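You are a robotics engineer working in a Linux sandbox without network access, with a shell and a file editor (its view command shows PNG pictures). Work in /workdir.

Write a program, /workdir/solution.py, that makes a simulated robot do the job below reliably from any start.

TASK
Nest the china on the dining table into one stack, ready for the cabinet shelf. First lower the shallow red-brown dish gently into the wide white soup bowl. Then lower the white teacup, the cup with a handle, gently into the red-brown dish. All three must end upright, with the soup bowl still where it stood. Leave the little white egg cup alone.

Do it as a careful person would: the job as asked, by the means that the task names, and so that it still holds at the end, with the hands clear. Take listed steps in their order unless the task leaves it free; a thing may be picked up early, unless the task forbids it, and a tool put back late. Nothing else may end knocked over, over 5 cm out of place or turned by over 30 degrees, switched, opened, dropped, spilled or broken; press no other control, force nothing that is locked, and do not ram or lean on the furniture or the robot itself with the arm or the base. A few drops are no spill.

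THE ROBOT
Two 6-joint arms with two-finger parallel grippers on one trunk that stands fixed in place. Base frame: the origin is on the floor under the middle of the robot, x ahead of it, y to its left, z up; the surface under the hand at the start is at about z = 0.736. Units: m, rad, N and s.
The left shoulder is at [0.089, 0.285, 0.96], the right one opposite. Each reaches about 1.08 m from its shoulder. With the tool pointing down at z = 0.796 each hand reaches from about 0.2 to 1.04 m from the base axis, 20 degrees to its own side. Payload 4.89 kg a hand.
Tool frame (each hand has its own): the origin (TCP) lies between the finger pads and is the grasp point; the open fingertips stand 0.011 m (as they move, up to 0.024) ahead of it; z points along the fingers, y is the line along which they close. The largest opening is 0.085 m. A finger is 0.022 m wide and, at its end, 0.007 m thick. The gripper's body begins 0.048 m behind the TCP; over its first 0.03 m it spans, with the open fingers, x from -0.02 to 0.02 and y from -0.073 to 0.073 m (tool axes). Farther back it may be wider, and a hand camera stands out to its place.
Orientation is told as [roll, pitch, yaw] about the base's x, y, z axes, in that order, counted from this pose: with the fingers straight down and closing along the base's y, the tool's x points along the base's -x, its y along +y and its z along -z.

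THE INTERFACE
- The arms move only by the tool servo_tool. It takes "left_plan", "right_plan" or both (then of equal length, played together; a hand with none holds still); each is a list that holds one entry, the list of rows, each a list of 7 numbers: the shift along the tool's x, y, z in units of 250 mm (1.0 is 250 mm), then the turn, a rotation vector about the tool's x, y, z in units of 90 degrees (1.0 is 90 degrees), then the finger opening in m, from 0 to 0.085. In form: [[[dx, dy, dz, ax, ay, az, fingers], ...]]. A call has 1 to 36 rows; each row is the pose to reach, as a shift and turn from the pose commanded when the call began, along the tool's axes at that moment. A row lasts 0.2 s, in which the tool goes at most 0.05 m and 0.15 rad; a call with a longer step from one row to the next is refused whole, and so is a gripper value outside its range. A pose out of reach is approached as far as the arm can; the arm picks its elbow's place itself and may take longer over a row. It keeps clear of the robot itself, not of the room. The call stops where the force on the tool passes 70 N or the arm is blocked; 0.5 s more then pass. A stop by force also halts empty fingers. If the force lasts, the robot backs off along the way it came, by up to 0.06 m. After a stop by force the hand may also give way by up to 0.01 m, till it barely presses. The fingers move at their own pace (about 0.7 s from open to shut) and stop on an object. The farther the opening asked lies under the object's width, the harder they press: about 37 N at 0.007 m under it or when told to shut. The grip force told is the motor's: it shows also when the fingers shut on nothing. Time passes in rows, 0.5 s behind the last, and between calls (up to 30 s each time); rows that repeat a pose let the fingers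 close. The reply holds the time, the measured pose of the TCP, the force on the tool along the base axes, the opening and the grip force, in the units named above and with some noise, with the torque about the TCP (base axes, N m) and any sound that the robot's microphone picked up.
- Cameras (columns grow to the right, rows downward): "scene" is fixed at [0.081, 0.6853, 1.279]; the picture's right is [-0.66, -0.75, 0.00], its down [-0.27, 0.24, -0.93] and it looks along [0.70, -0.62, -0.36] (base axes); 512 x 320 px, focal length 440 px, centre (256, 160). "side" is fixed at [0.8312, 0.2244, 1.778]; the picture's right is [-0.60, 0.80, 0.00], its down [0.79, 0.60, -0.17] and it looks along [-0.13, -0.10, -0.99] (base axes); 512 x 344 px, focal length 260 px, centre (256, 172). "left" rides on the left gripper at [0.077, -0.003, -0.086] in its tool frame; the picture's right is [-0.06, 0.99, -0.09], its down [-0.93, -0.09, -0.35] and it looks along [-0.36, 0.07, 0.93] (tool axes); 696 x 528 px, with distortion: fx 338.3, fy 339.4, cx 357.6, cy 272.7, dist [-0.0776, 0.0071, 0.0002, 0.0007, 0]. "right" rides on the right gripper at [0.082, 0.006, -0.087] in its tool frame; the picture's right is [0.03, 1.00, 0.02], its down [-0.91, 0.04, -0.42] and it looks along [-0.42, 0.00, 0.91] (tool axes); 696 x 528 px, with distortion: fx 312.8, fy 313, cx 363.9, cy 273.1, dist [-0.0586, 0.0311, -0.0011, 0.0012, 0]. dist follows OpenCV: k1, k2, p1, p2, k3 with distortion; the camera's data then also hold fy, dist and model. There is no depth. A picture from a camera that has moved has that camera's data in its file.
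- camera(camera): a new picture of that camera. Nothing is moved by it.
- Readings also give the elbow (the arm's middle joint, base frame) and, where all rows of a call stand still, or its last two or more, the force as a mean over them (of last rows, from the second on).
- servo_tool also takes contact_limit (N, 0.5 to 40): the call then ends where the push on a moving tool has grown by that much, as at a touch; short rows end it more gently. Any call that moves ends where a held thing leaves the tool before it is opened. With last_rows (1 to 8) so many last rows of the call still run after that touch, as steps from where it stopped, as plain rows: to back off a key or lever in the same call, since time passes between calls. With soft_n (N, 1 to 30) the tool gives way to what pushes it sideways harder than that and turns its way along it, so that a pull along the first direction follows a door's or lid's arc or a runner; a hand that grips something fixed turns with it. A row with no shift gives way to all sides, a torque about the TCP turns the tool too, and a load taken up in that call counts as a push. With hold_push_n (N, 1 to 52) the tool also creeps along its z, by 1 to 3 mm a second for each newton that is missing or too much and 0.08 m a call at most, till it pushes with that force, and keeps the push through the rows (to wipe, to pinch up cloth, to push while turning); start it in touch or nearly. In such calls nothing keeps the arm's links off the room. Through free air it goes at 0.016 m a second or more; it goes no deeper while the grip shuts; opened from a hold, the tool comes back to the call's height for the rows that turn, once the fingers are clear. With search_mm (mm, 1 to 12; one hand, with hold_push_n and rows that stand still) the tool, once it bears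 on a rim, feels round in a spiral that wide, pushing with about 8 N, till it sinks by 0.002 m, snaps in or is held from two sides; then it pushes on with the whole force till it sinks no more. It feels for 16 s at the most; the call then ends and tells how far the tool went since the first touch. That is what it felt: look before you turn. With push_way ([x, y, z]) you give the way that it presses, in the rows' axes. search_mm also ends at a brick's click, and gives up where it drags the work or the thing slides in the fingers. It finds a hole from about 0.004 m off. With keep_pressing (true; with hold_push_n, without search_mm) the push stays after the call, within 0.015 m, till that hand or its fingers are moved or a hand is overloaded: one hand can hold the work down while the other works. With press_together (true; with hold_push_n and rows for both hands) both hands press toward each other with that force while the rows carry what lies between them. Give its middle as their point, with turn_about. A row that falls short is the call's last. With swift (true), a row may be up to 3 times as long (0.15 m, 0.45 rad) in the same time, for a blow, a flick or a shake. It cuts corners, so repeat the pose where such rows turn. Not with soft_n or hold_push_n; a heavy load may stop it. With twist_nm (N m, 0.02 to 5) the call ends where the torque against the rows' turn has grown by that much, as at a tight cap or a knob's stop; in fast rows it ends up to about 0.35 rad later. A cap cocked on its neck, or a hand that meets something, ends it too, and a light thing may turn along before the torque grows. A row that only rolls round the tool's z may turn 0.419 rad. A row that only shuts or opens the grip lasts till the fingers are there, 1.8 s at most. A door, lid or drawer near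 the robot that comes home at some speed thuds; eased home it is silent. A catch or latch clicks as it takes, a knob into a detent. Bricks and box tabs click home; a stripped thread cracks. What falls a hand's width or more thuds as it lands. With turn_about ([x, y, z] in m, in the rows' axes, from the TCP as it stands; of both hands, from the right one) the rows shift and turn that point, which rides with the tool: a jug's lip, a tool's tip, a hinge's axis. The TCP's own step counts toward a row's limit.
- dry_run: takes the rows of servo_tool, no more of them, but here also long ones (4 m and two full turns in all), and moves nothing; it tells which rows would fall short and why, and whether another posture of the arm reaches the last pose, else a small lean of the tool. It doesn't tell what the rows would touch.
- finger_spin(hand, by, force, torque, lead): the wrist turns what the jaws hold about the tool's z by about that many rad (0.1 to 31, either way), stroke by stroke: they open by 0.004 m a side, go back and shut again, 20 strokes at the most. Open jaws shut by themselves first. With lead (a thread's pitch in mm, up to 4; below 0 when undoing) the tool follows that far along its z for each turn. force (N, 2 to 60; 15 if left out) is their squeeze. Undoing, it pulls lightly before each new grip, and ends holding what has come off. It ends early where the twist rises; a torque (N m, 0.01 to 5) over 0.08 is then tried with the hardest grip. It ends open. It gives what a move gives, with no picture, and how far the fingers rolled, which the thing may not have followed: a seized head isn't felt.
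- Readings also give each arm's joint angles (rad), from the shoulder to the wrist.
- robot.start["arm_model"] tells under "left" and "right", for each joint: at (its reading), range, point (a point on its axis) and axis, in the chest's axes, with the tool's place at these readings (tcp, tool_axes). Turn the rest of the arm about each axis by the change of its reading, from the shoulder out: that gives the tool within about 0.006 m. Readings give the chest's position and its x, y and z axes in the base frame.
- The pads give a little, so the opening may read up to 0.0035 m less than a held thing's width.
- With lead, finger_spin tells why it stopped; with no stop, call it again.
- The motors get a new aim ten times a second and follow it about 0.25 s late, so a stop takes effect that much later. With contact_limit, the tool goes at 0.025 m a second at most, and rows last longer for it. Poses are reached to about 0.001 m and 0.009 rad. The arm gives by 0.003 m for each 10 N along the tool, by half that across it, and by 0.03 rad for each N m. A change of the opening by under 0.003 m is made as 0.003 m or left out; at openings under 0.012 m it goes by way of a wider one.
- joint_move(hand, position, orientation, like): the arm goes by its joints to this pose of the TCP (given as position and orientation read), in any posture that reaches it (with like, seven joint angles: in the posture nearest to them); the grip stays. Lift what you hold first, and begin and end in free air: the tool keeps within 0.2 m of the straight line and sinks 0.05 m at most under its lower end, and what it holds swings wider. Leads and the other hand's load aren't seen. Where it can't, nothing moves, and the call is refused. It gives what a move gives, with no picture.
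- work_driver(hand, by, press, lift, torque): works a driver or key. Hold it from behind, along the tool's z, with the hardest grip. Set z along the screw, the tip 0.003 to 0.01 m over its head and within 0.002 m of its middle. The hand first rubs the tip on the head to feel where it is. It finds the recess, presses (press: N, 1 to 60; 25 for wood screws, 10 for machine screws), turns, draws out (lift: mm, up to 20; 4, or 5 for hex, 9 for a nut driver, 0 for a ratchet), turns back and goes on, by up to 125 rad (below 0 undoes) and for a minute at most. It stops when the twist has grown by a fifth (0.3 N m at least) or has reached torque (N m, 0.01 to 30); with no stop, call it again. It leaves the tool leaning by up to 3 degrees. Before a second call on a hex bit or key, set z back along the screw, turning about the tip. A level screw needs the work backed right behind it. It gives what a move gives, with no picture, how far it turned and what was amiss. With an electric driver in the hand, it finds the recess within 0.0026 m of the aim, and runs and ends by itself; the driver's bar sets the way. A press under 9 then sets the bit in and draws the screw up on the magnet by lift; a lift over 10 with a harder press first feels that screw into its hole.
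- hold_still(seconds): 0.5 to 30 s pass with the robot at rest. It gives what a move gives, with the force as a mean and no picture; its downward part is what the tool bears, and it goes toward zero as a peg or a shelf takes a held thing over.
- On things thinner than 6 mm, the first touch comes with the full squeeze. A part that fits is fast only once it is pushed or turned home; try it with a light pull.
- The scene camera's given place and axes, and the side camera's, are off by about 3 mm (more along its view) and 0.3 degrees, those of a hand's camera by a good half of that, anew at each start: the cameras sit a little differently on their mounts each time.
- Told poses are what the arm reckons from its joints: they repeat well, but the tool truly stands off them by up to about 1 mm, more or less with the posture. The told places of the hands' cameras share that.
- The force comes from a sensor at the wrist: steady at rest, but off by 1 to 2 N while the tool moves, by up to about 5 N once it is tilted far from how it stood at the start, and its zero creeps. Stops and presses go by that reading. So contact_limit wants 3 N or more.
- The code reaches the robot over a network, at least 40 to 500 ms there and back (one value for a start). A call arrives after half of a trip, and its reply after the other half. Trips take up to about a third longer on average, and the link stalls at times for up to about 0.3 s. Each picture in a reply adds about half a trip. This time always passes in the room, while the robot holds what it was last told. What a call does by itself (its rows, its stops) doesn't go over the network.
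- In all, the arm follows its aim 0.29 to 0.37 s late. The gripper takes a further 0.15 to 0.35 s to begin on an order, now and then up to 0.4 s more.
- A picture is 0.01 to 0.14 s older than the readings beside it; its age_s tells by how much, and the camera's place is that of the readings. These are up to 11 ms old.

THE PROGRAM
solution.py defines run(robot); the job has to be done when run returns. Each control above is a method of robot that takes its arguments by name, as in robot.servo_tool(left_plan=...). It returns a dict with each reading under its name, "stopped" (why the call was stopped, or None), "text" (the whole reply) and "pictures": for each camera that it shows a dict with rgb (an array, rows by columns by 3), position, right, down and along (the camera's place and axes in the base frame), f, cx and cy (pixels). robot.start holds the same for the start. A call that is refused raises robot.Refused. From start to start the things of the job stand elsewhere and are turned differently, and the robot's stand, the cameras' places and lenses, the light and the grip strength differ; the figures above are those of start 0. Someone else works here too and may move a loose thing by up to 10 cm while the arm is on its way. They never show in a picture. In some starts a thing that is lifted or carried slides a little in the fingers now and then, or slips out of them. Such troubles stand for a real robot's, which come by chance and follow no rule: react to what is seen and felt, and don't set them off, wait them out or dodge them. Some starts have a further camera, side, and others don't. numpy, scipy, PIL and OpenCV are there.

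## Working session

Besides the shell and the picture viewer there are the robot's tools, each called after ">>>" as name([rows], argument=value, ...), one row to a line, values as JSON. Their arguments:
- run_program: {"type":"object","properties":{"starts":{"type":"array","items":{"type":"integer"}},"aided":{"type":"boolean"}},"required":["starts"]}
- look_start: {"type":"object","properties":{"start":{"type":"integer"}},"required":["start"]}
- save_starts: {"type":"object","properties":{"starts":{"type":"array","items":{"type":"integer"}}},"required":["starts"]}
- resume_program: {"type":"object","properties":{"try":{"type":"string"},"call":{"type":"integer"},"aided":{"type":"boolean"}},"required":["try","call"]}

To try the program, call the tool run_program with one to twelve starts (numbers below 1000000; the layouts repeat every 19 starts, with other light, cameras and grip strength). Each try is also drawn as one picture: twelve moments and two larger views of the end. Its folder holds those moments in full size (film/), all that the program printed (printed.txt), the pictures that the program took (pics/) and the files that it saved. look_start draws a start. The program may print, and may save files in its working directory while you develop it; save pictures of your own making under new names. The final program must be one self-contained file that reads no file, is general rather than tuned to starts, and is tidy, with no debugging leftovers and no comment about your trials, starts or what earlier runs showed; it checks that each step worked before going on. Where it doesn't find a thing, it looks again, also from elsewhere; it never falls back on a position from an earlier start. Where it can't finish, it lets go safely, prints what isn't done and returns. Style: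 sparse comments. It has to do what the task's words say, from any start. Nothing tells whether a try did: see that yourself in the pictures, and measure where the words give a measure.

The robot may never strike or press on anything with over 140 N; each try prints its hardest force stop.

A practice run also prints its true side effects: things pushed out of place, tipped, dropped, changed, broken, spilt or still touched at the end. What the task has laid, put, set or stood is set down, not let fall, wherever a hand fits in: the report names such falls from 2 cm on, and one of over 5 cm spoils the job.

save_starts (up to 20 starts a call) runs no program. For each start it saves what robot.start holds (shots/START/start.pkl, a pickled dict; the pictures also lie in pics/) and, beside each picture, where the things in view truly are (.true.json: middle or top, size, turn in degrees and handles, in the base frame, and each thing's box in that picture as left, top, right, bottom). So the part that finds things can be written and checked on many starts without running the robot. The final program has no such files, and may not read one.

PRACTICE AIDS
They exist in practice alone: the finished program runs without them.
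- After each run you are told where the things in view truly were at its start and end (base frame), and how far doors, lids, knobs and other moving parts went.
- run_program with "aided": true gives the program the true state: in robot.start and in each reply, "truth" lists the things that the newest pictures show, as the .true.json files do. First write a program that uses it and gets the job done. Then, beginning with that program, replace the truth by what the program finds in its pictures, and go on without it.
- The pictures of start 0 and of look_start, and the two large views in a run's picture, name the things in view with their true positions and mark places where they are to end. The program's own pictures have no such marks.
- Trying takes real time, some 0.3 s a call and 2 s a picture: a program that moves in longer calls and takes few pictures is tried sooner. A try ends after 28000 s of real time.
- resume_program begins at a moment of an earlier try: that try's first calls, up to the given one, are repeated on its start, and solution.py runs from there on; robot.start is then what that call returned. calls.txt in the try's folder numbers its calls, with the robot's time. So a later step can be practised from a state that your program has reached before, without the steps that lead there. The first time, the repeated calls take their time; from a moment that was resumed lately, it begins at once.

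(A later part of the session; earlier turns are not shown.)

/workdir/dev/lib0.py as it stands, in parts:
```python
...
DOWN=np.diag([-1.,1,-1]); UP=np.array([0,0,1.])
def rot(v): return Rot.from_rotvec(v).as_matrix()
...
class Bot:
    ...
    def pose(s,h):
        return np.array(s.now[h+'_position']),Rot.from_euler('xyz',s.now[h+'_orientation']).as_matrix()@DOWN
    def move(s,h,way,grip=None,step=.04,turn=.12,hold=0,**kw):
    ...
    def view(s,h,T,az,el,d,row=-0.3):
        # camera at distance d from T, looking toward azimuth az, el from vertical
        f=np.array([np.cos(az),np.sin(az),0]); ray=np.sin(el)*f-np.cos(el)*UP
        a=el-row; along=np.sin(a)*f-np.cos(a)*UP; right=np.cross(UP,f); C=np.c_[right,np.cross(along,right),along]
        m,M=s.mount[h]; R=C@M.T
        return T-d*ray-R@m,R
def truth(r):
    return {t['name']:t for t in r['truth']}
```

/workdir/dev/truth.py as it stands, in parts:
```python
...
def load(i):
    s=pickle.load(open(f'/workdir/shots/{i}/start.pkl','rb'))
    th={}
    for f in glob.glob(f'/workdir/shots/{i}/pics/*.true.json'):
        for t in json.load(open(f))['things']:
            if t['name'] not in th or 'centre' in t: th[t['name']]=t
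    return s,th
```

```bash
cd /workdir; ls runs/002_start0 runs/002_start0/pics; cut -c1-700 runs/002_start0/printed.txt | head -40; cut -c1-300 runs/002_start0/calls.txt
```

```text
runs/002_start0:
calls.txt
film
film.png
pics
printed.txt
solution.py

runs/002_start0/pics:
000_left.json
000_left.png
000_right.json
000_right.png
000_scene.json
000_scene.png
000_side.json
000_side.png
002_right.json
002_right.png
005_right.json
005_right.png
007_right.json
007_right.png
010_right.json
010_right.png
012_right.json
012_right.png
015_left.json
015_left.png
017_left.json
017_left.png
020_left.json
020_left.png
022_left.json
022_left.png
025_left.json
025_left.png
[{'name': 'tapas dish', 'centre': [0.667, -0.042, 0.753], 'size': [0.144, 0.144, 0.034], 'yaw': 40.0, 'tilt': 0, 'foot_top_z': [0.736, 0.77]}, {'name': 'soup bowl', 'top': [0.794, 0.139, 0.741], 'size': [0.064, 0.064], 'yaw': 55.0}, {'name': 'teacup', 'centre': [0.998, 0.38, 0.767], 'size': [0.112, 0.088, 0.062], 'yaw': -40.0, 'tilt': 0, 'foot_top_z': [0.736, 0.798]}, {'name': 'terracotta dish', 'top': [0.667, -0.042, 0.741], 'size': [0.076, 0.076], 'yaw': 40.0}]
right [ 0.73768332 -0.03454676  0.91190974]
None [] 3.2 [-8.33243027e-05 -4.53237262e-04  7.90255357e-04] [ 0.00378792 -0.00026845  0.00191833]
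time_s: 3.2
left_position: [0.583, 0.3959, 1.0761]
left_orientation: [0.002, 0.0, -0.002]
left_wrist_force: [0.3, -0.1, -0.5]
left_ft_torque: [0.03, 0.03, -0.01]
left_opening: 0.0851
left_grip_force: 0.2
left_joint angles: [-0.211, 0.045, 0.0, 1.695, 1.742, 1.573, -0.213]
left_elbow: [0.0809, 0.4169, 1.3848]
right_position: [0.7376, -0.035, 0.9127]
right_orientation: [0.016, 0.134, 0.167]
right_wrist_force: [0.5, 0.2, 0.3]
right_ft_torque: [-0.02, 0.06, 0.02]
right_opening: 0.0851
right_grip_force: 0.0
right_joint angles: [0.332, 0.834, 0.0, 0.942, 1.646, 1.534, 0.164]
right_elbow: [0.355, -0.3111, 1.246]
right joints allow a turn about the tool's z of: [2.793, -3.142]
chest position: [-0.0, -0.0001, 0.96]
chest axes: [[1.0, 0.0, 0.0], [0.0, 1.0, 0.0], [0.0, 0.0, 1.0]]
['stopped', 'text', 'time_s', 'left_position', 'left_orientation', 'left_wrist_force', 'left_ft_torque', 'left_opening', 'left_grip_force', 'left_joint angles', 'left_elbow', 'right_position', 'right_orientation', 'right_wrist_force', 'right_ft_torque', 'right_opening', 'right_grip_force', 'right_joint angles', 'right_elbow', "right joints allow a turn about the tool's z of", 'chest position', 'chest axes', 'truth', 'pictures']
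taken
['stopped', 'text', 'taken', 'truth', 'pictures'] ['right']
right [ 0.62546417 -0.05729471  0.92176866]
None [] 6.4 [-2.64174814e-04  9.47105152e-05 -8.68664005e-04] [-0.00486205 -0.00317224 -0.00281985]
right [ 0.55105284 -0.04873794  0.88099219]
None [] 9.4 [0.00024716 0.00053794 0.00160781] [ 0.00103646  0.00284629 -0.00318279]
right [0.80315226 0.14394628 0.98380131]
None [] 14.5 [-0.00695226 -0.00334628 -0.00170131] [ 0.01012085 -0.01939521 -0.01881675]
right [ 0.64537449 -0.04873794  1.06933496]
None [] 16.2 [ 0.14982551  0.18833794 -0.07753496] [-0.00181385 -0.03244018  1.18032464]
left [0.83989654 0.11351096 0.95499967]
None [] 19.5 [-0.05819654  0.06468904  0.12210033] [ 0.00529351 -0.01671445  0.0497649 ]
left [0.7401784  0.16798723 0.95232947]
None [] 21.9 [0.0391216  0.01031277 0.12587053] [0.23008905 0.46278897 0.07306667]
left [0.99828297 0.37963524 0.91696057]
None [] 26.2 [-0.00458297  0.00076476  0.00103943] [0.02138609 0.00656826 0.0125755 ]
1 3.2 s servo_tool
2 3.6 s camera
3 6.4 s servo_tool
4 6.8 s camera
5 9.4 s servo_tool
6 9.8 s camera
7 14.5 s servo_tool
8 14.8 s camera
9 16.2 s servo_tool
10 16.5 s camera
11 19.5 s servo_tool
12 19.9 s camera
13 21.9 s servo_tool
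14 22.2 s camera
15 26.2 s servo_tool
16 26.6 s camera
17 29.4 s servo_tool
18 29.8 s camera
19 32.8 s servo_tool
20 33.1 s camera
21 33.7 s dry_run
```

```bash
cd /workdir; cat > dev/sheet.py <<'E'
import cv2,numpy as np,sys,os
out=sys.argv[1]; cols=int(sys.argv[2]); w=int(sys.argv[3]); fs=sys.argv[4:]
ims=[]
for f in fs:
    im=cv2.imread(f); h=int(w*0.76); k=min(w/im.shape[1],h/im.shape[0]); im=cv2.resize(im,None,fx=k,fy=k,interpolation=cv2.INTER_AREA)
    c=np.zeros((h,w,3),np.uint8); c[:im.shape[0],:im.shape[1]]=im[:h,:w]
    cv2.putText(c,os.path.basename(f)[:-4],(5,18),0,0.55,(0,0,255),2); ims.append(c)
while len(ims)%cols: ims.append(np.zeros_like(ims[0]))
cv2.imwrite(out,np.vstack([np.hstack(ims[i:i+cols]) for i in range(0,len(ims),cols)]))
E
P=runs/002_start0/pics; python3 dev/sheet.py dev/v.png 3 640 $P/002_right.png $P/005_right.png $P/007_right.png $P/020_left.png $P/022_left.png $P/025_left.png
```

```text
(no output)
```

View /workdir/dev/v.png

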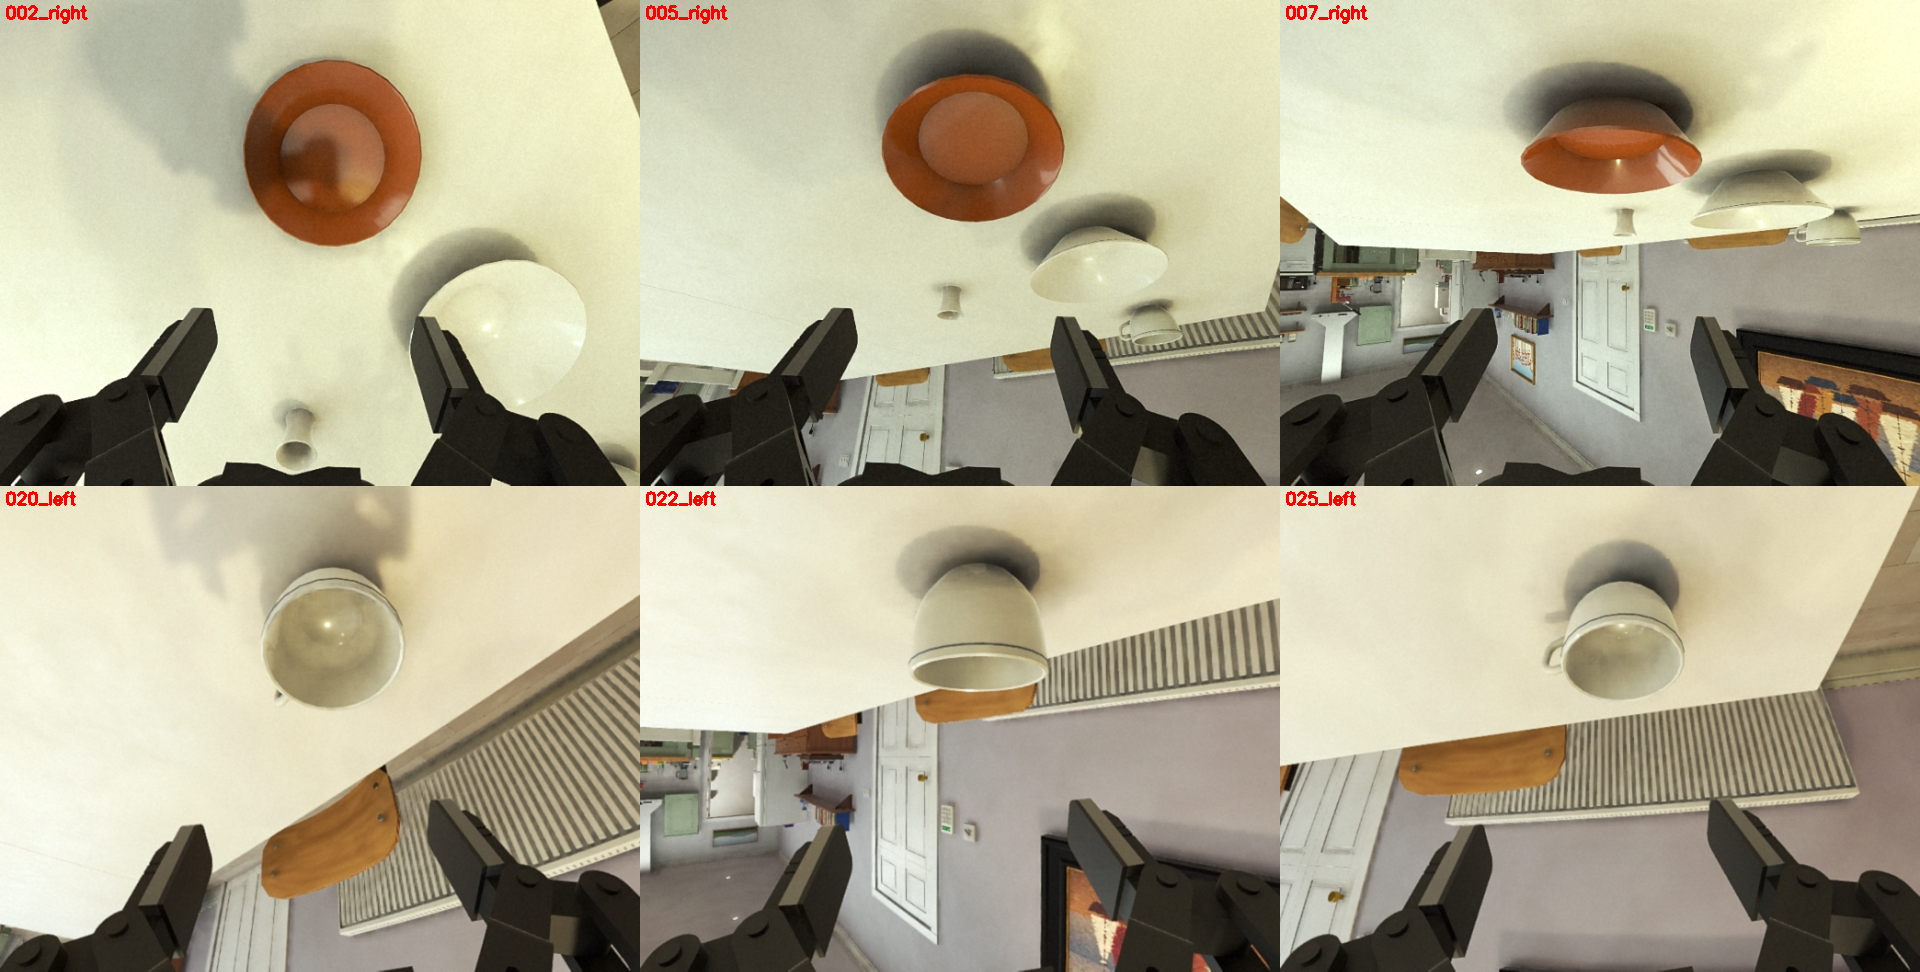

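```bash
cd /workdir; cat > dev/cam0.py <<'E'
import numpy as np,cv2,json
def loadpic(f):
    d=json.load(open(f[:-4]+'.json')); d={k:(np.array(v) if isinstance(v,list) else v) for k,v in d.items()}
    d['rgb']=cv2.imread(f)[:,:,::-1].copy(); return d
def proj(c,P):
    X=(P-c['position'])@np.c_[c['right'],c['down'],c['along']]
    x=X[...,0]/X[...,2];y=X[...,1]/X[...,2];k1,k2,p1,p2,k3=c.get('dist',np.zeros(5));r=x*x+y*y;g=1+r*(k1+r*(k2+r*k3))
    return np.stack([c['f']*(x*g+2*p1*x*y+p2*(r+2*x*x))+c['cx'],c.get('fy',c['f'])*(y*g+p1*(r+2*y*y)+2*p2*x*y)+c['cy']],-1)
E
cat > dev/ov.py <<'E'
from cam0 import *
P='/workdir/runs/002_start0/pics/'
def tile(f,xy,rings,k=4,hw=(75,115)):
    c=loadpic(P+f);u=proj(c,np.r_[xy,0.76]).round()
    x0,y0=int(u[0]-hw[1]),int(u[1]-hw[0])
    im=cv2.resize(c['rgb'][y0:y0+2*hw[0],x0:x0+2*hw[1],::-1],None,fx=k,fy=k,interpolation=cv2.INTER_CUBIC)
    a=np.linspace(0,2*np.pi,60)
    for r,z in rings:
        for q in proj(c,np.c_[xy[0]+r*np.cos(a),xy[1]+r*np.sin(a),0.736+z+0*a]):
            cv2.circle(im,(int((q[0]-x0+.5)*k),int((q[1]-y0+.5)*k)),1,(255,0,0),-1)
    return im
d=[.667,-.042];b=[.794,.139];u=[.998,.38]
cv2.imwrite('v.png',np.vstack([np.hstack([tile('007_right.png',d,[(.072,.033),(.048,0)]),tile('005_right.png',d,[(.072,.033),(.046,.005)])]),np.hstack([tile('007_right.png',b,[(.082,.051),(.04,0)]),tile('022_left.png',u,[(.044,.061),(.022,0)])])]))
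E
cd dev; python3 ov.py
```

```text
(no output)
```

View /workdir/dev/v.png

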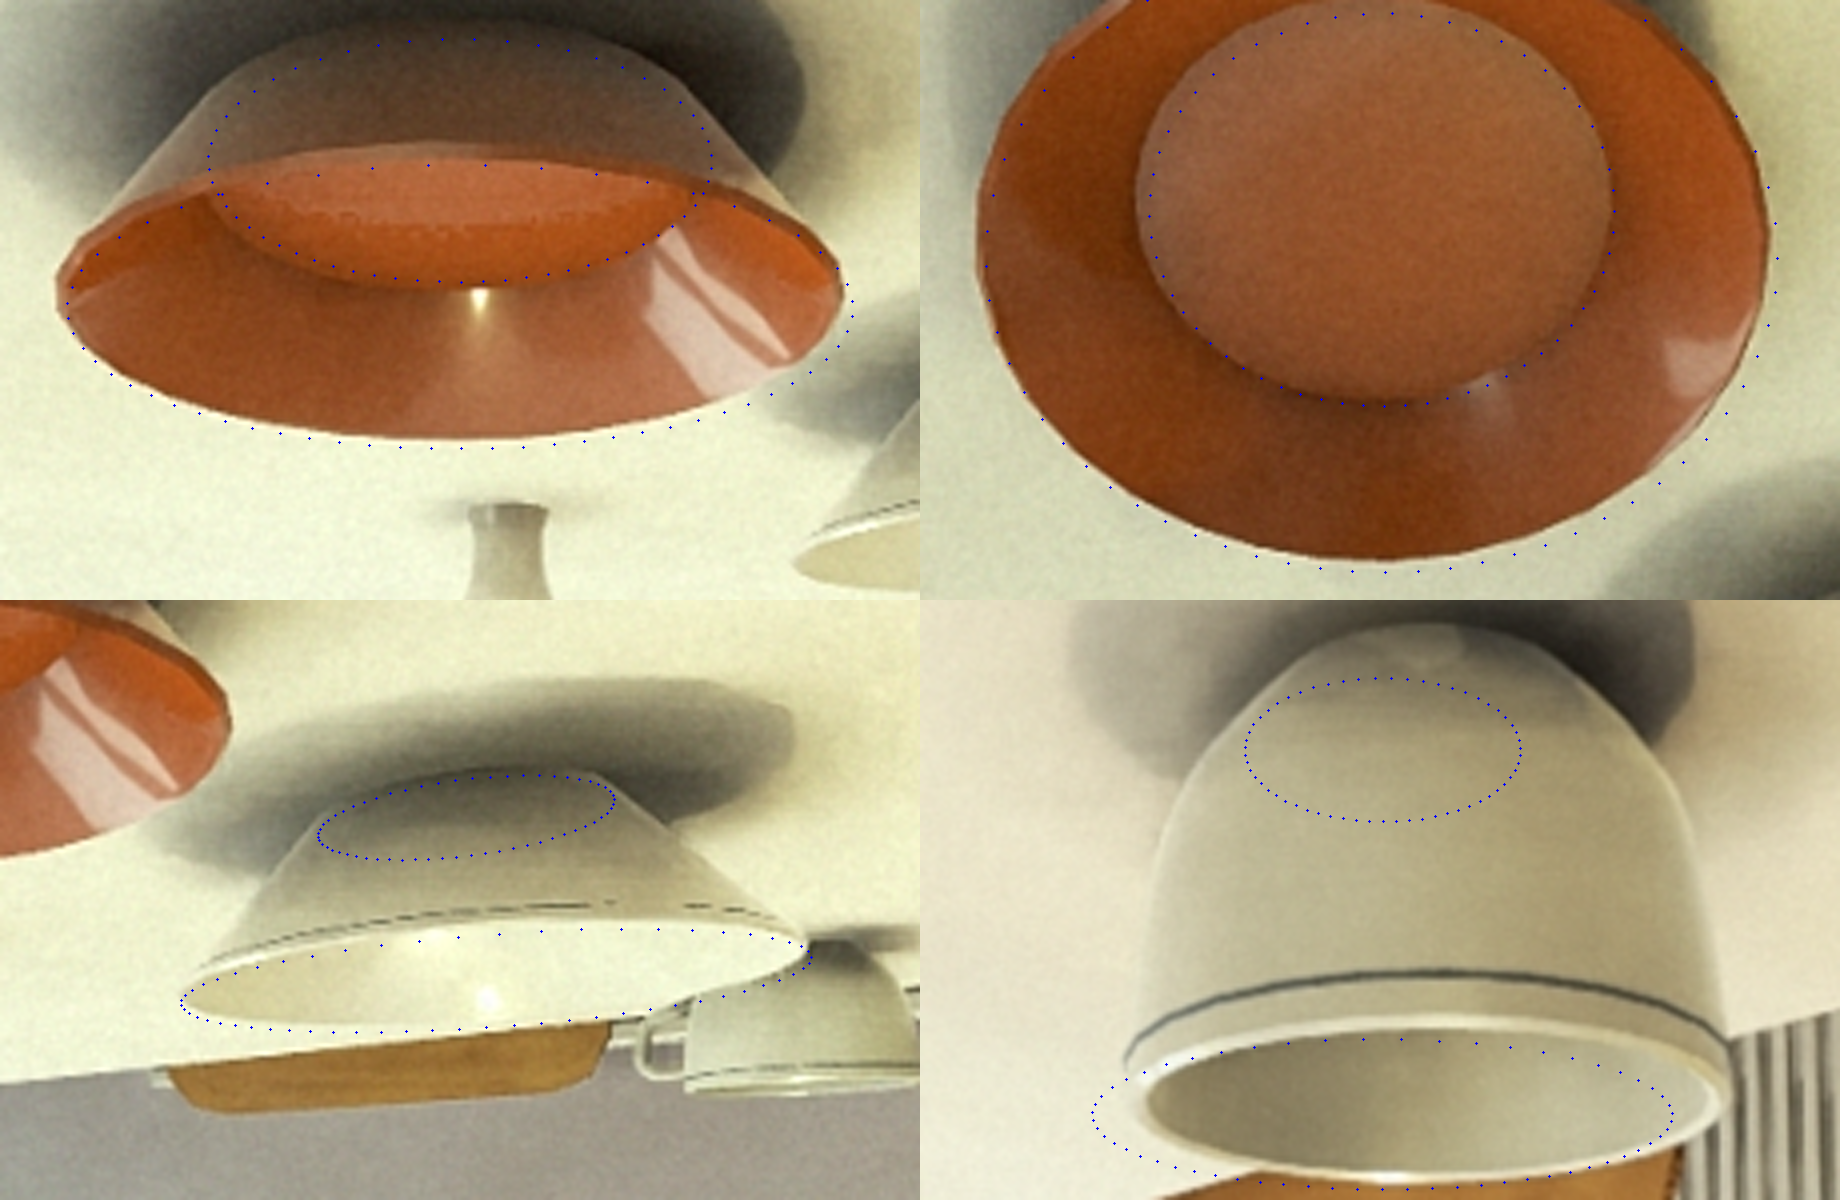

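```bash
cd /workdir; cat > dev/e2.py <<'E'
def rimgrasp(c,r,phi,alpha,depth,lean=0,flip=1):
    n=np.array([np.cos(phi),np.sin(phi),0]); t=np.cross(UP,n)
    w=-np.sin(alpha)*n-np.cos(alpha)*UP; y=flip*(np.cos(alpha)*n-np.sin(alpha)*UP)
    z=np.cos(lean)*w+np.sin(lean)*t
    return c+r*n+(depth-.024)*z,np.c_[np.cross(y,z),y,z]
def run(robot):
    b=Bot(robot)
    def rep(tag,h):
        n=b.now=robot.hold_still(seconds=0.6); T=truth(n)
        print(tag,n['time_s'],n[h+'_position'],'F',n[h+'_wrist_force'],'T',n[h+'_ft_torque'],'op',n[h+'_opening'],n[h+'_grip_force'],[(k[:4],T[k]['centre'],T[k]['tilt']) for k in('tapas dish','soup bowl','teacup') if k in T and 'centre' in T[k]], [l for l in n['text'].split('\n') if 'sound' in l or 'hear' in l])
    def snap(*c):
        for k in c: robot.camera(camera=k)
    tz=.736; bowl=np.array([0.794,0.139,tz+.052]);dish=np.array([0.667,-0.042,tz+.033]);cup=np.array([0.998-.012*np.cos(.7),0.38+.012*np.sin(.7),tz+.062])
    b.move('left',[b.view('left',bowl,-1.0,1.0,.36)]); snap('left')
    h='right'; phi=np.radians(-140)
    p,R=rimgrasp(dish,.070,phi,np.radians(36),.018,flip=-1); print(R)
    b.move(h,[(p-.04*R[:,2]+.06*UP,R),(p-.04*R[:,2],R)],grip=.022); rep('pre',h); snap(h)
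    print(b.move(h,[(p,R)],step=.008,contact_limit=5)); rep('at',h); snap(h,'left')
    b.move(h,[(p,R)],grip=0,hold=4); rep('shut',h); snap(h)
    b.move(h,[(p+.07*UP,R)],step=.012); rep('up',h); snap(h,'left')
    n=np.array([np.cos(phi),np.sin(phi),0]); q=p+bowl-dish-.003*n
    b.move(h,[(np.r_[q[:2],p[2]+.07],R)],step=.02); rep('over',h); snap(h,'left')
    b.move(h,[(q+.018*UP,R)],step=.008); rep('low',h)
    for k in range(14):
        b.move(h,[(b.pose(h)[0]-.0015*UP,R)]); rep('step',h)
        if b.now[h+'_wrist_force'][2]>0.5: break
    snap(h,'left')
    b.move(h,[b.pose(h)],grip=.012,hold=4); rep('open',h); snap(h,'left')
    p=b.pose(h)[0]
    for k in range(1,6):
        b.move(h,[(p-.005*k*R[:,2],R)],step=.002); rep('out',h)
    b.move(h,[(p-.04*R[:,2],R),(p-.04*R[:,2]+.05*UP,R)]); snap(h,'left')
    b.move(h,[(np.array([.5,-.35,1.0]),DOWN)],grip=.085)
    h='left'; phi=np.radians(110)
    p,R=rimgrasp(cup,.042,phi,np.radians(4),.024,lean=np.radians(-25),flip=1); print(R)
    b.move(h,[(p-.05*R[:,2]+.06*UP,R),(p-.05*R[:,2],R)],grip=.03); rep('pre',h); snap(h)
    print(b.move(h,[(p,R)],step=.008,contact_limit=5)); rep('at',h); snap(h)
    b.move(h,[(p,R)],grip=0,hold=4); rep('shut',h); snap(h)
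    b.move(h,[(p+.07*UP,R)],step=.012); rep('up',h); snap(h)
    q=p+bowl-cup+UP*(.062-.052+.023)
    b.move(h,[(np.r_[q[:2],p[2]+.07],R)],step=.02); rep('over',h); snap(h)
    b.move(h,[(q+.008*UP,R)],step=.008); rep('low',h)
    for k in range(14):
        b.move(h,[(b.pose(h)[0]-.0015*UP,R)]); rep('step',h)
        if b.now[h+'_wrist_force'][2]>0.5: break
    b.move(h,[b.pose(h)],grip=.02,hold=4); rep('open',h); snap(h)
    p=b.pose(h)[0]
    b.move(h,[(p-.05*R[:,2],R),(p-.05*R[:,2]+.05*UP,R)],step=.01); snap(h,'scene'); rep('end',h)
E
cat dev/lib0.py dev/e2.py > solution.py
```

```text
(no output)
```

>>> run_program(starts=[0], aided=true)

```text
start 0: the program ran to its end; ended at 140 s after 96 calls; force stops 0; side effects: none; picture: runs/003_start0/film.png
truly, at the start (base frame, m): tapas dish middle [0.667, -0.042, 0.753], turned 40.0 degrees; soup bowl top [0.794, 0.139, 0.741], turned 55.0 degrees; teacup middle [0.998, 0.38, 0.767], turned -40.0 degrees; terracotta dish top [0.667, -0.042, 0.741], turned 40.0 degrees
truly, at the end (base frame, m): tapas dish middle [0.787, 0.139, 0.774], turned 53.0 degrees; soup bowl top [0.791, 0.139, 0.741], turned 55.0 degrees; teacup middle [0.97, 0.286, 0.767], turned -42.0 degrees; terracotta dish top [0.785, 0.139, 0.762], turned 53.0 degrees; soup bowl middle [0.791, 0.139, 0.762], turned 55.0 degrees; egg cup middle [0.974, -0.021, 0.759], turned 34.0 degrees
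), ('soup', [0.791, 0.138, 0.762], 0), ('teac', [0.97, 0.286, 0.767], 0)] []
step 105.2 [0.7798, 0.1781, 0.8213] F [-0.2, -0.3, -0.2] T [0.06, -0.08, 0.05] op 0.0 29.8 [('tapa', [0.787, 0.138, 0.774], 10), ('soup', [0.791, 0.138, 0.762], 0), ('teac', [0.97, 0.286, 0.767], 0)] []
step 107.9 [0.7797, 0.1779, 0.8194] F [-0.1, 0.0, -0.8] T [0.03, -0.11, 0.02] op 0.0 29.6 [('tapa', [0.787, 0.138, 0.774], 10), ('soup', [0.791, 0.138, 0.762], 0), ('teac', [0.97, 0.286, 0.767], 0)] []
step 110.5 [0.7797, 0.1779, 0.8184] F [0.5, -0.5, -0.4] T [0.08, -0.03, 0.05] op 0.0 30.2 [('tapa', [0.787, 0.138, 0.774], 10), ('soup', [0.791, 0.138, 0.762], 0), ('teac', [0.97, 0.286, 0.767], 0)] []
step 113.2 [0.7799, 0.1781, 0.8166] F [0.4, -0.4, -1.2] T [0.08, -0.07, 0.04] op 0.0 30.2 [('tapa', [0.787, 0.138, 0.774], 10), ('soup', [0.791, 0.138, 0.762], 0), ('teac', [0.97, 0.286, 0.767], 0)] []
step 115.9 [0.78, 0.1782, 0.8157] F [0.8, -0.1, -1.0] T [0.05, 0.01, 0.06] op 0.0 29.5 [('tapa', [0.787, 0.138, 0.774], 10), ('soup', [0.791, 0.138, 0.762], 0), ('teac', [0.97, 0.286, 0.767], 0)] []
step 118.6 [0.78, 0.1779, 0.8136] F [0.5, -0.2, -1.1] T [0.07, -0.03, 0.04] op 0.0 30.1 [('tapa', [0.787, 0.138, 0.774], 10), ('soup', [0.791, 0.138, 0.762], 0), ('teac', [0.97, 0.286, 0.767], 0)] []
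step 121.3 [0.7798, 0.1778, 0.8125] F [0.1, -0.3, -0.9] T [0.08, -0.08, 0.05] op 0.0 29.6 [('tapa', [0.787, 0.138, 0.774], 10), ('soup', [0.791, 0.138, 0.762], 0), ('teac', [0.97, 0.286, 0.767], 0)] []
step 124.0 [0.7802, 0.1782, 0.8106] F [0.2, -0.2, -0.5] T [0.05, -0.06, 0.03] op 0.0 29.9 [('tapa', [0.787, 0.138, 0.774], 10), ('soup', [0.791, 0.138, 0.762], 0), ('teac', [0.97, 0.286, 0.767], 0)] []
step 126.7 [0.7801, 0.1784, 0.8091] F [-0.2, 0.4, -1.0] T [-0.01, -0.14, -0.02] op 0.0 29.5 [('tapa', [0.787, 0.138, 0.774], 10), ('soup', [0.791, 0.138, 0.762], 0), ('teac', [0.97, 0.286, 0.767], 0)] []
step 129.3 [0.7804, 0.1784, 0.8073] F [0.3, -0.2, -1.1] T [0.06, -0.08, 0.01] op 0.0 29.5 [('tapa', [0.787, 0.138, 0.774], 10), ('soup', [0.791, 0.138, 0.762], 0), ('teac', [0.97, 0.286, 0.767], 0)] []
open 133.4 [0.7804, 0.1782, 0.8075] F [0.8, -1.3, 0.0] T [0.02, -0.07, 0.02] op 0.0196 0.0 [('tapa', [0.787, 0.139, 0.774], 10), ('soup', [0.791, 0.139, 0.762], 0), ('teac', [0.97, 0.286, 0.767], 0)] []
end 139.8 [0.759, 0.1746, 0.9025] F [-0.3, -0.2, -0.9] T [0.07, -0.14, 0.0] op 0.0199 0.1 [('tapa', [0.787, 0.139, 0.774], 10), ('soup', [0.791, 0.139, 0.762], 0), ('teac', [0.97, 0.286, 0.767], 0)] []
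```

```bash
cd /workdir; sed "s/[][(),']//g" runs/003_start0/printed.txt | head -42; ls runs/003_start0/pics/*.png | xargs -n1 basename | tr '\n' ' '; P=runs/003_start0/pics; python3 dev/sheet.py dev/v.png 4 480 $(ls $P/*.png | grep -v 000_ | head -16)
```

```text
-0.64278761  0.61974297  0.45026963
  0.76604444  0.5200261   0.37782108
  0.          0.58778525 -0.80901699
pre 8.5 0.5925 -0.1045 0.8062 F -1.9 0.0 0.8 T -0.08 -0.22 -0.11 op 0.0224 0.1 tapa 0.667 -0.042 0.753 0 soup 0.794 0.139 0.762 0 teac 0.998 0.38 0.767 0 
None
at 13.2 0.6106 -0.0894 0.7737 F -2.0 0.3 0.9 T -0.09 -0.25 -0.12 op 0.0224 0.1 tapa 0.667 -0.042 0.753 0 soup 0.794 0.139 0.762 0 teac 0.998 0.38 0.767 0 
shut 17.8 0.6108 -0.0892 0.7743 F -2.3 -0.3 0.5 T -0.11 -0.25 -0.12 op 0.0077 36.5 tapa 0.666 -0.042 0.754 1 soup 0.794 0.139 0.762 0 teac 0.998 0.38 0.767 0 
up 22.0 0.6106 -0.0891 0.8437 F -2.4 0.0 -2.0 T -0.12 -0.24 -0.15 op 0.0077 36.7 tapa 0.666 -0.043 0.823 1 soup 0.794 0.139 0.762 0 teac 0.998 0.38 0.767 0 
over 28.0 0.7398 0.0933 0.8436 F -2.4 -0.3 -1.5 T -0.12 -0.21 -0.11 op 0.0077 36.6 tapa 0.795 0.14 0.823 1 soup 0.794 0.139 0.762 0 teac 0.998 0.38 0.767 0 
low 32.5 0.7402 0.0935 0.8103 F -2.6 0.3 -1.2 T -0.19 -0.2 -0.17 op 0.0077 36.9 tapa 0.796 0.14 0.79 1 soup 0.794 0.139 0.762 0 teac 0.998 0.38 0.767 0 
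step 35.2 0.7401 0.0934 0.8094 F -2.1 0.3 1.5 T -0.2 -0.17 -0.16 op 0.0077 36.8 tapa 0.796 0.14 0.789 1 soup 0.793 0.139 0.762 0 teac 0.998 0.38 0.767 0 
open 40.0 0.7403 0.0937 0.8109 F -1.1 1.4 3.4 T -0.09 -0.3 -0.18 op 0.0115 0.0 tapa 0.794 0.141 0.782 4 soup 0.793 0.138 0.762 1 teac 0.998 0.38 0.767 0 
out 44.2 0.7382 0.0914 0.8131 F -2.5 -0.4 -0.5 T -0.1 -0.22 -0.12 op 0.0123 0.9 tapa 0.792 0.14 0.78 5 soup 0.792 0.138 0.762 0 teac 0.998 0.38 0.767 0 
out 47.5 0.7356 0.0904 0.8192 F -3.0 -0.7 -0.6 T -0.06 -0.28 -0.15 op 0.0123 0.3 tapa 0.788 0.139 0.78 9 soup 0.792 0.138 0.762 0 teac 0.998 0.38 0.767 0 
out 50.6 0.7333 0.088 0.8225 F -3.1 -0.5 -0.2 T -0.12 -0.29 -0.18 op 0.0123 0.9 tapa 0.786 0.138 0.779 12 soup 0.792 0.138 0.762 0 teac 0.998 0.38 0.767 0 
out 53.7 0.7316 0.0858 0.8272 F -2.5 -0.7 -0.5 T -0.07 -0.26 -0.14 op 0.0123 0.8 tapa 0.783 0.136 0.778 15 soup 0.791 0.138 0.762 0 teac 0.998 0.38 0.767 0 
out 56.8 0.7287 0.0843 0.8315 F -1.9 -0.1 0.1 T -0.11 -0.21 -0.16 op 0.0123 0.3 tapa 0.782 0.135 0.777 16 soup 0.791 0.138 0.762 0 teac 0.998 0.38 0.767 0 
-0.84156786 -0.341187    0.41875406
 -0.337678    0.93740358  0.08513581
 -0.42158878 -0.06975647 -0.90410007
pre 68.4 0.9543 0.4224 0.8433 F 0.3 -0.6 -0.9 T 0.09 -0.05 0.06 op 0.0301 0.1 tapa 0.787 0.138 0.774 10 soup 0.791 0.138 0.762 0 teac 0.97 0.286 0.767 0 
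None
at 73.3 0.9743 0.4275 0.7982 F -0.4 -0.1 -0.5 T 0.04 -0.12 0.03 op 0.0301 0.0 tapa 0.787 0.138 0.774 10 soup 0.791 0.138 0.762 0 teac 0.97 0.286 0.767 0 
shut 77.3 0.9743 0.4275 0.7982 F -0.4 -0.2 -0.7 T 0.05 -0.14 0.03 op 0.0 30.1 tapa 0.787 0.138 0.774 10 soup 0.791 0.138 0.762 0 teac 0.97 0.286 0.767 0 
up 81.6 0.974 0.4273 0.8675 F 0.1 0.4 -1.2 T 0.0 -0.1 0.0 op 0.0 30.0 tapa 0.787 0.138 0.774 10 soup 0.791 0.138 0.762 0 teac 0.97 0.286 0.767 0 
over 87.8 0.7799 0.1786 0.867 F 1.1 -0.4 -1.0 T 0.09 0.05 0.07 op 0.0 30.5 tapa 0.787 0.138 0.774 10 soup 0.791 0.138 0.762 0 teac 0.97 0.286 0.767 0 
low 91.8 0.7798 0.1781 0.8292 F -0.7 -0.2 -0.8 T 0.05 -0.19 0.03 op 0.0 30.0 tapa 0.787 0.138 0.774 10 soup 0.791 0.138 0.762 0 teac 0.97 0.286 0.767 0 
step 94.4 0.7799 0.1781 0.8275 F -0.3 0.2 -0.5 T -0.03 -0.11 0.01 op 0.0 29.7 tapa 0.787 0.138 0.774 10 soup 0.791 0.138 0.762 0 teac 0.97 0.286 0.767 0 
step 97.1 0.7798 0.178 0.8264 F -0.1 -0.3 -0.7 T 0.07 -0.1 0.04 op 0.0 29.6 tapa 0.787 0.138 0.774 10 soup 0.791 0.138 0.762 0 teac 0.97 0.286 0.767 0 
step 99.7 0.78 0.1779 0.8242 F 0.6 0.4 -0.4 T -0.02 0.01 0.0 op 0.0 29.4 tapa 0.787 0.138 0.774 10 soup 0.791 0.138 0.762 0 teac 0.97 0.286 0.767 0 
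step 102.5 0.7798 0.1779 0.8231 F 0.3 -0.4 -1.0 T 0.09 -0.06 0.03 op 0.0 30.2 tapa 0.787 0.138 0.774 10 soup 0.791 0.138 0.762 0 teac 0.97 0.286 0.767 0 
step 105.2 0.7798 0.1781 0.8213 F -0.2 -0.3 -0.2 T 0.06 -0.08 0.05 op 0.0 29.8 tapa 0.787 0.138 0.774 10 soup 0.791 0.138 0.762 0 teac 0.97 0.286 0.767 0 
step 107.9 0.7797 0.1779 0.8194 F -0.1 0.0 -0.8 T 0.03 -0.11 0.02 op 0.0 29.6 tapa 0.787 0.138 0.774 10 soup 0.791 0.138 0.762 0 teac 0.97 0.286 0.767 0 
step 110.5 0.7797 0.1779 0.8184 F 0.5 -0.5 -0.4 T 0.08 -0.03 0.05 op 0.0 30.2 tapa 0.787 0.138 0.774 10 soup 0.791 0.138 0.762 0 teac 0.97 0.286 0.767 0 
step 113.2 0.7799 0.1781 0.8166 F 0.4 -0.4 -1.2 T 0.08 -0.07 0.04 op 0.0 30.2 tapa 0.787 0.138 0.774 10 soup 0.791 0.138 0.762 0 teac 0.97 0.286 0.767 0 
step 115.9 0.78 0.1782 0.8157 F 0.8 -0.1 -1.0 T 0.05 0.01 0.06 op 0.0 29.5 tapa 0.787 0.138 0.774 10 soup 0.791 0.138 0.762 0 teac 0.97 0.286 0.767 0 
step 118.6 0.78 0.1779 0.8136 F 0.5 -0.2 -1.1 T 0.07 -0.03 0.04 op 0.0 30.1 tapa 0.787 0.138 0.774 10 soup 0.791 0.138 0.762 0 teac 0.97 0.286 0.767 0 
step 121.3 0.7798 0.1778 0.8125 F 0.1 -0.3 -0.9 T 0.08 -0.08 0.05 op 0.0 29.6 tapa 0.787 0.138 0.774 10 soup 0.791 0.138 0.762 0 teac 0.97 0.286 0.767 0 
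step 124.0 0.7802 0.1782 0.8106 F 0.2 -0.2 -0.5 T 0.05 -0.06 0.03 op 0.0 29.9 tapa 0.787 0.138 0.774 10 soup 0.791 0.138 0.762 0 teac 0.97 0.286 0.767 0 
step 126.7 0.7801 0.1784 0.8091 F -0.2 0.4 -1.0 T -0.01 -0.14 -0.02 op 0.0 29.5 tapa 0.787 0.138 0.774 10 soup 0.791 0.138 0.762 0 teac 0.97 0.286 0.767 0 
step 129.3 0.7804 0.1784 0.8073 F 0.3 -0.2 -1.1 T 0.06 -0.08 0.01 op 0.0 29.5 tapa 0.787 0.138 0.774 10 soup 0.791 0.138 0.762 0 teac 0.97 0.286 0.767 0 
open 133.4 0.7804 0.1782 0.8075 F 0.8 -1.3 0.0 T 0.02 -0.07 0.02 op 0.0196 0.0 tapa 0.787 0.139 0.774 10 soup 0.791 0.139 0.762 0 teac 0.97 0.286 0.767 0 
000_left.png 000_right.png 000_scene.png 000_side.png 002_left.png 006_right.png 010_right.png 011_left.png 014_right.png 018_right.png 019_left.png 023_right.png 024_left.png 030_right.png 031_left.png 035_right.png 036_left.png 051_right.png 052_left.png 058_left.png 061_left.png 065_left.png 069_left.png 073_left.png 113_left.png 116_left.png 117_scene.png 
```

View /workdir/dev/v.png

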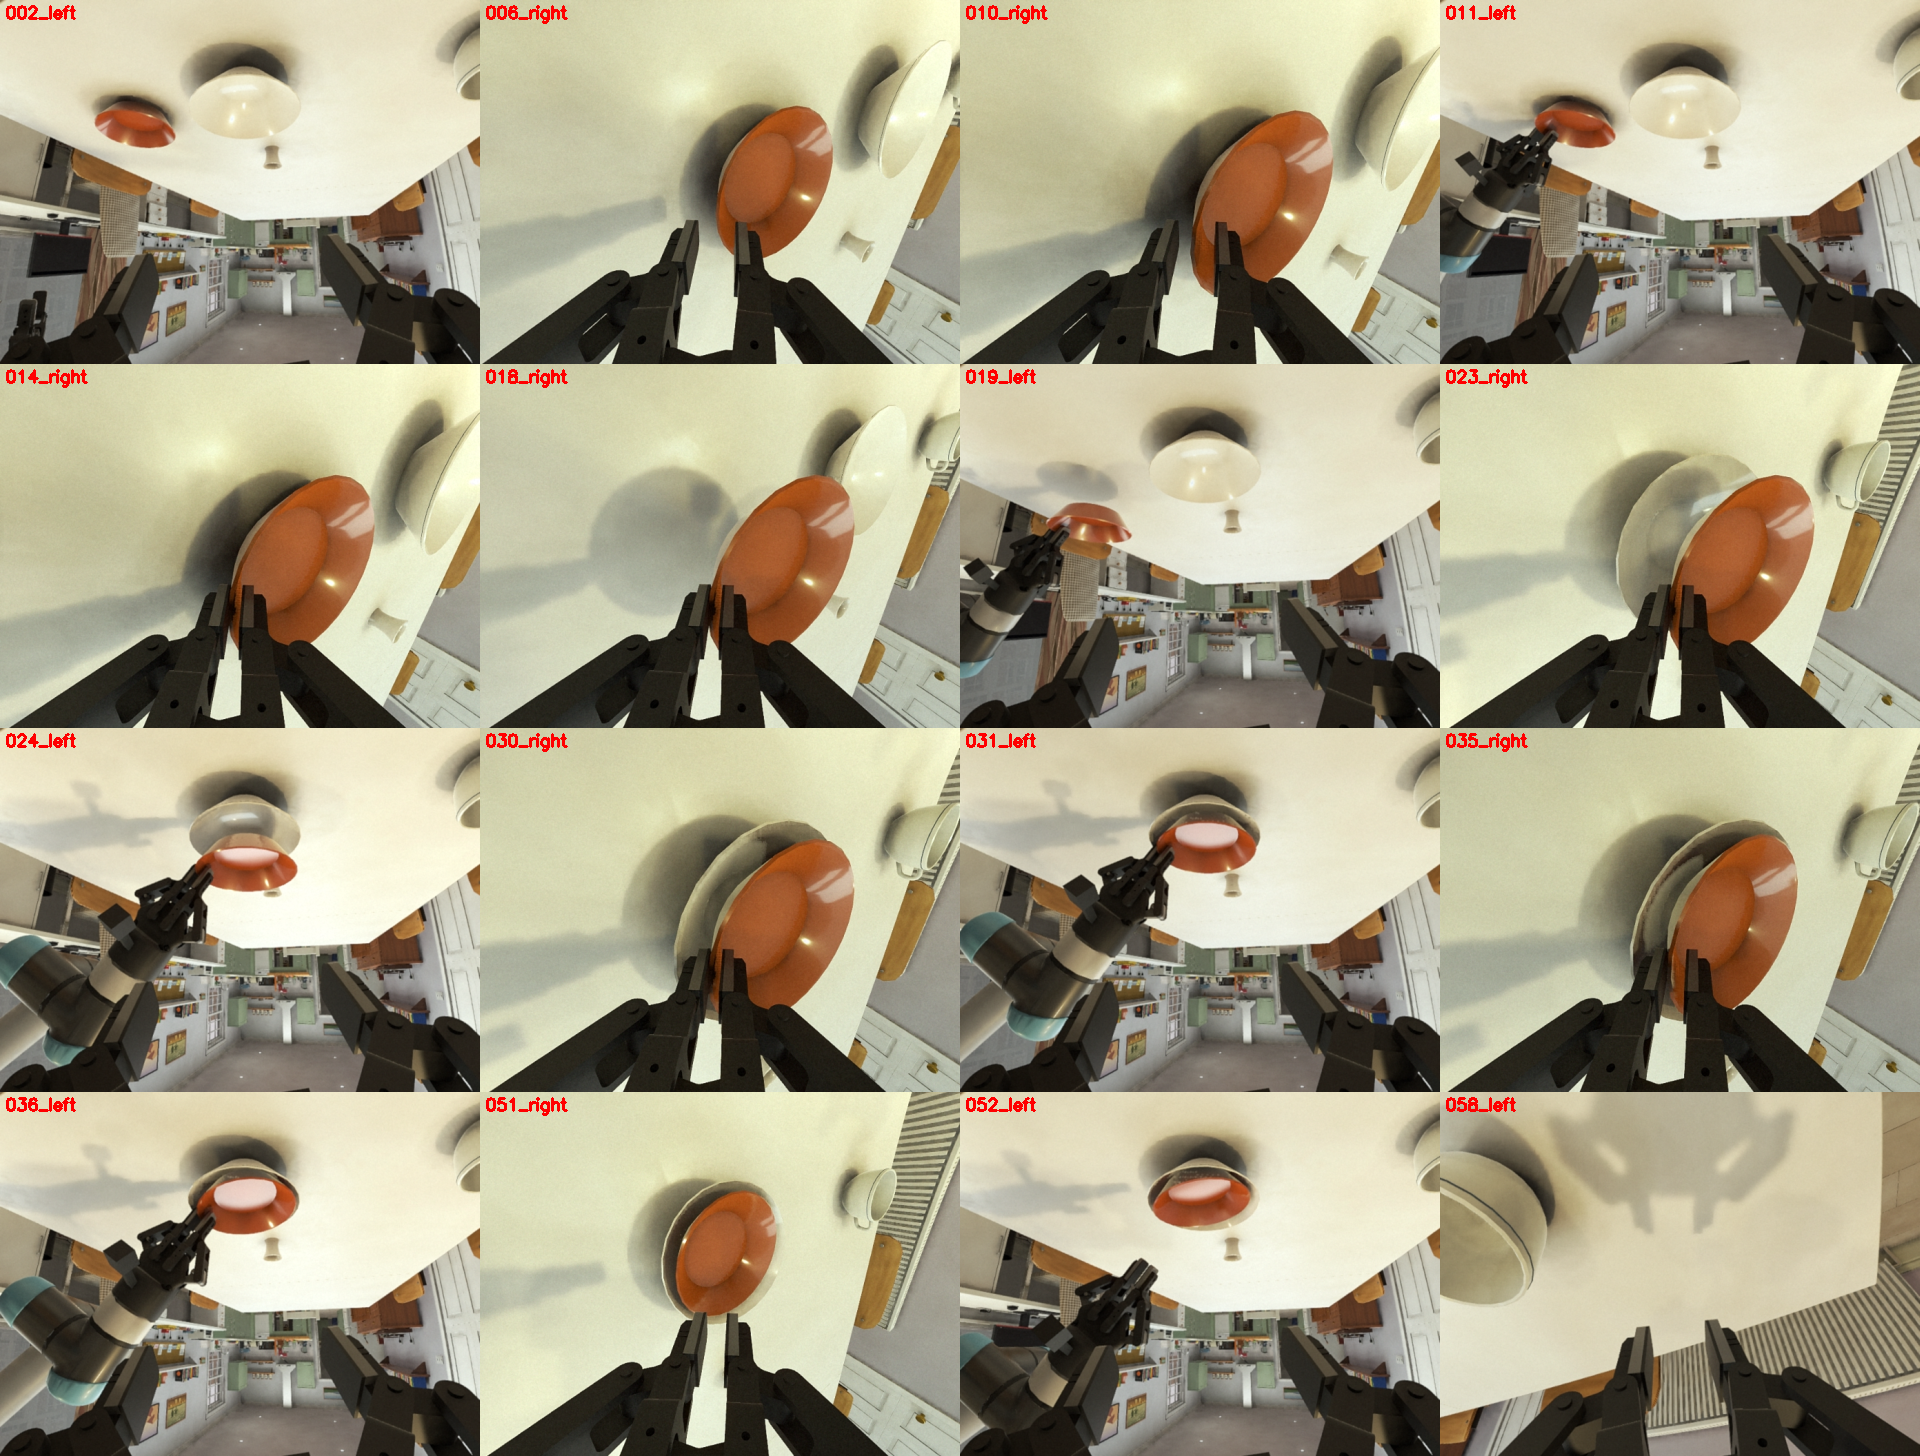

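```bash
cd /workdir; cat > dev/e3.py <<'E'
def run(robot):
    b=Bot(robot)
    p=np.array([.62,0.0,.9]); R=rot([0,0,-np.pi/2])@DOWN
    b.move('right',[(p,R)],grip=0.0)
    b.move('left',[b.view('left',p+[0,0,.0],-np.pi/2+.15,1.35,.2,row=-.2)])
    print(b.now['text']); robot.camera(camera='left')
E
cat dev/lib0.py dev/e3.py > solution.py
```

```text
(no output)
```

>>> run_program(starts=[0], aided=true)

```text
start 0: the program ran to its end; ended at 8 s after 3 calls; force stops 0; side effects: none; picture: runs/004_start0/film.png
truly, at the start (base frame, m): tapas dish middle [0.667, -0.042, 0.753], turned 40.0 degrees; soup bowl top [0.794, 0.139, 0.741], turned 55.0 degrees; teacup middle [0.998, 0.38, 0.767], turned -40.0 degrees; terracotta dish top [0.667, -0.042, 0.741], turned 40.0 degrees
truly, at the end (base frame, m): tapas dish middle [0.667, -0.042, 0.753], turned 40.0 degrees; soup bowl top [0.794, 0.139, 0.741], turned 55.0 degrees; teacup middle [0.998, 0.38, 0.767], turned -40.0 degrees; terracotta dish top [0.667, -0.042, 0.741], turned 40.0 degrees; soup bowl middle [0.794, 0.139, 0.762], turned 55.0 degrees; egg cup middle [0.974, -0.021, 0.759], turned 34.0 degrees
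time_s: 7.7
left_position: [0.6068, 0.0852, 0.9823]
left_orientation: [-0.223, -1.175, -1.278]
left_wrist_force: [0.6, -0.1, -1.4]
left_ft_torque: [-0.12, 0.03, -0.05]
left_opening: 0.0851
left_grip_force: 0.1
left_joint angles: [-0.044, 0.382, 0.0, 1.995, 2.4, 0.386, -1.456]
left_elbow: [0.2189, 0.4199, 1.3538]
right_position: [0.6201, -0.0001, 0.8999]
right_orientation: [-0.003, 0.002, -1.567]
right_wrist_force: [-0.3, -0.5, 0.3]
right_ft_torque: [0.07, -0.05, -0.01]
right_opening: 0.0
right_grip_force: 27.1
right_joint angles: [0.45, 0.586, 0.0, 1.438, 2.023, 1.567, 2.018]
right_elbow: [0.2691, -0.312, 1.3139]
left joints allow a turn about the tool's z of: [1.571, -4.538]
chest position: [-0.0, -0.0001, 0.96]
chest axes: [[1.0, -0.0001, 0.0], [0.0001, 1.0, 0.0], [0.0, 0.0, 1.0]]
```

```bash
cd /workdir/dev; cat > ov2.py <<'E'
from cam0 import *
import glob
c=loadpic(sorted(glob.glob('/workdir/runs/004_start0/pics/*left.png'))[-1])
k=5
X,Z=np.meshgrid(np.arange(-80*k,80*k)/k/1000,np.arange(100*k,-40*k,-1)/k/1000)
u=proj(c,np.stack([.6201+X,0*X+0.011,.8999+Z],-1)).astype(np.float32)
im=cv2.remap(c['rgb'][:,:,::-1],u[...,0],u[...,1],cv2.INTER_CUBIC)
im=(255*(im/255.)**.5).astype(np.uint8)
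for i in range(0,160,10): cv2.line(im,(i*k,0),(i*k,140*k),(0,0,255) if i==80 else (255,128,0),1)
for i in range(0,140,10): cv2.line(im,(0,i*k),(160*k,i*k),(0,0,255) if i==100 else (255,128,0),1)
cv2.imwrite('v.png',im)
E
python3 ov2.py
```

```text
(no output)
```

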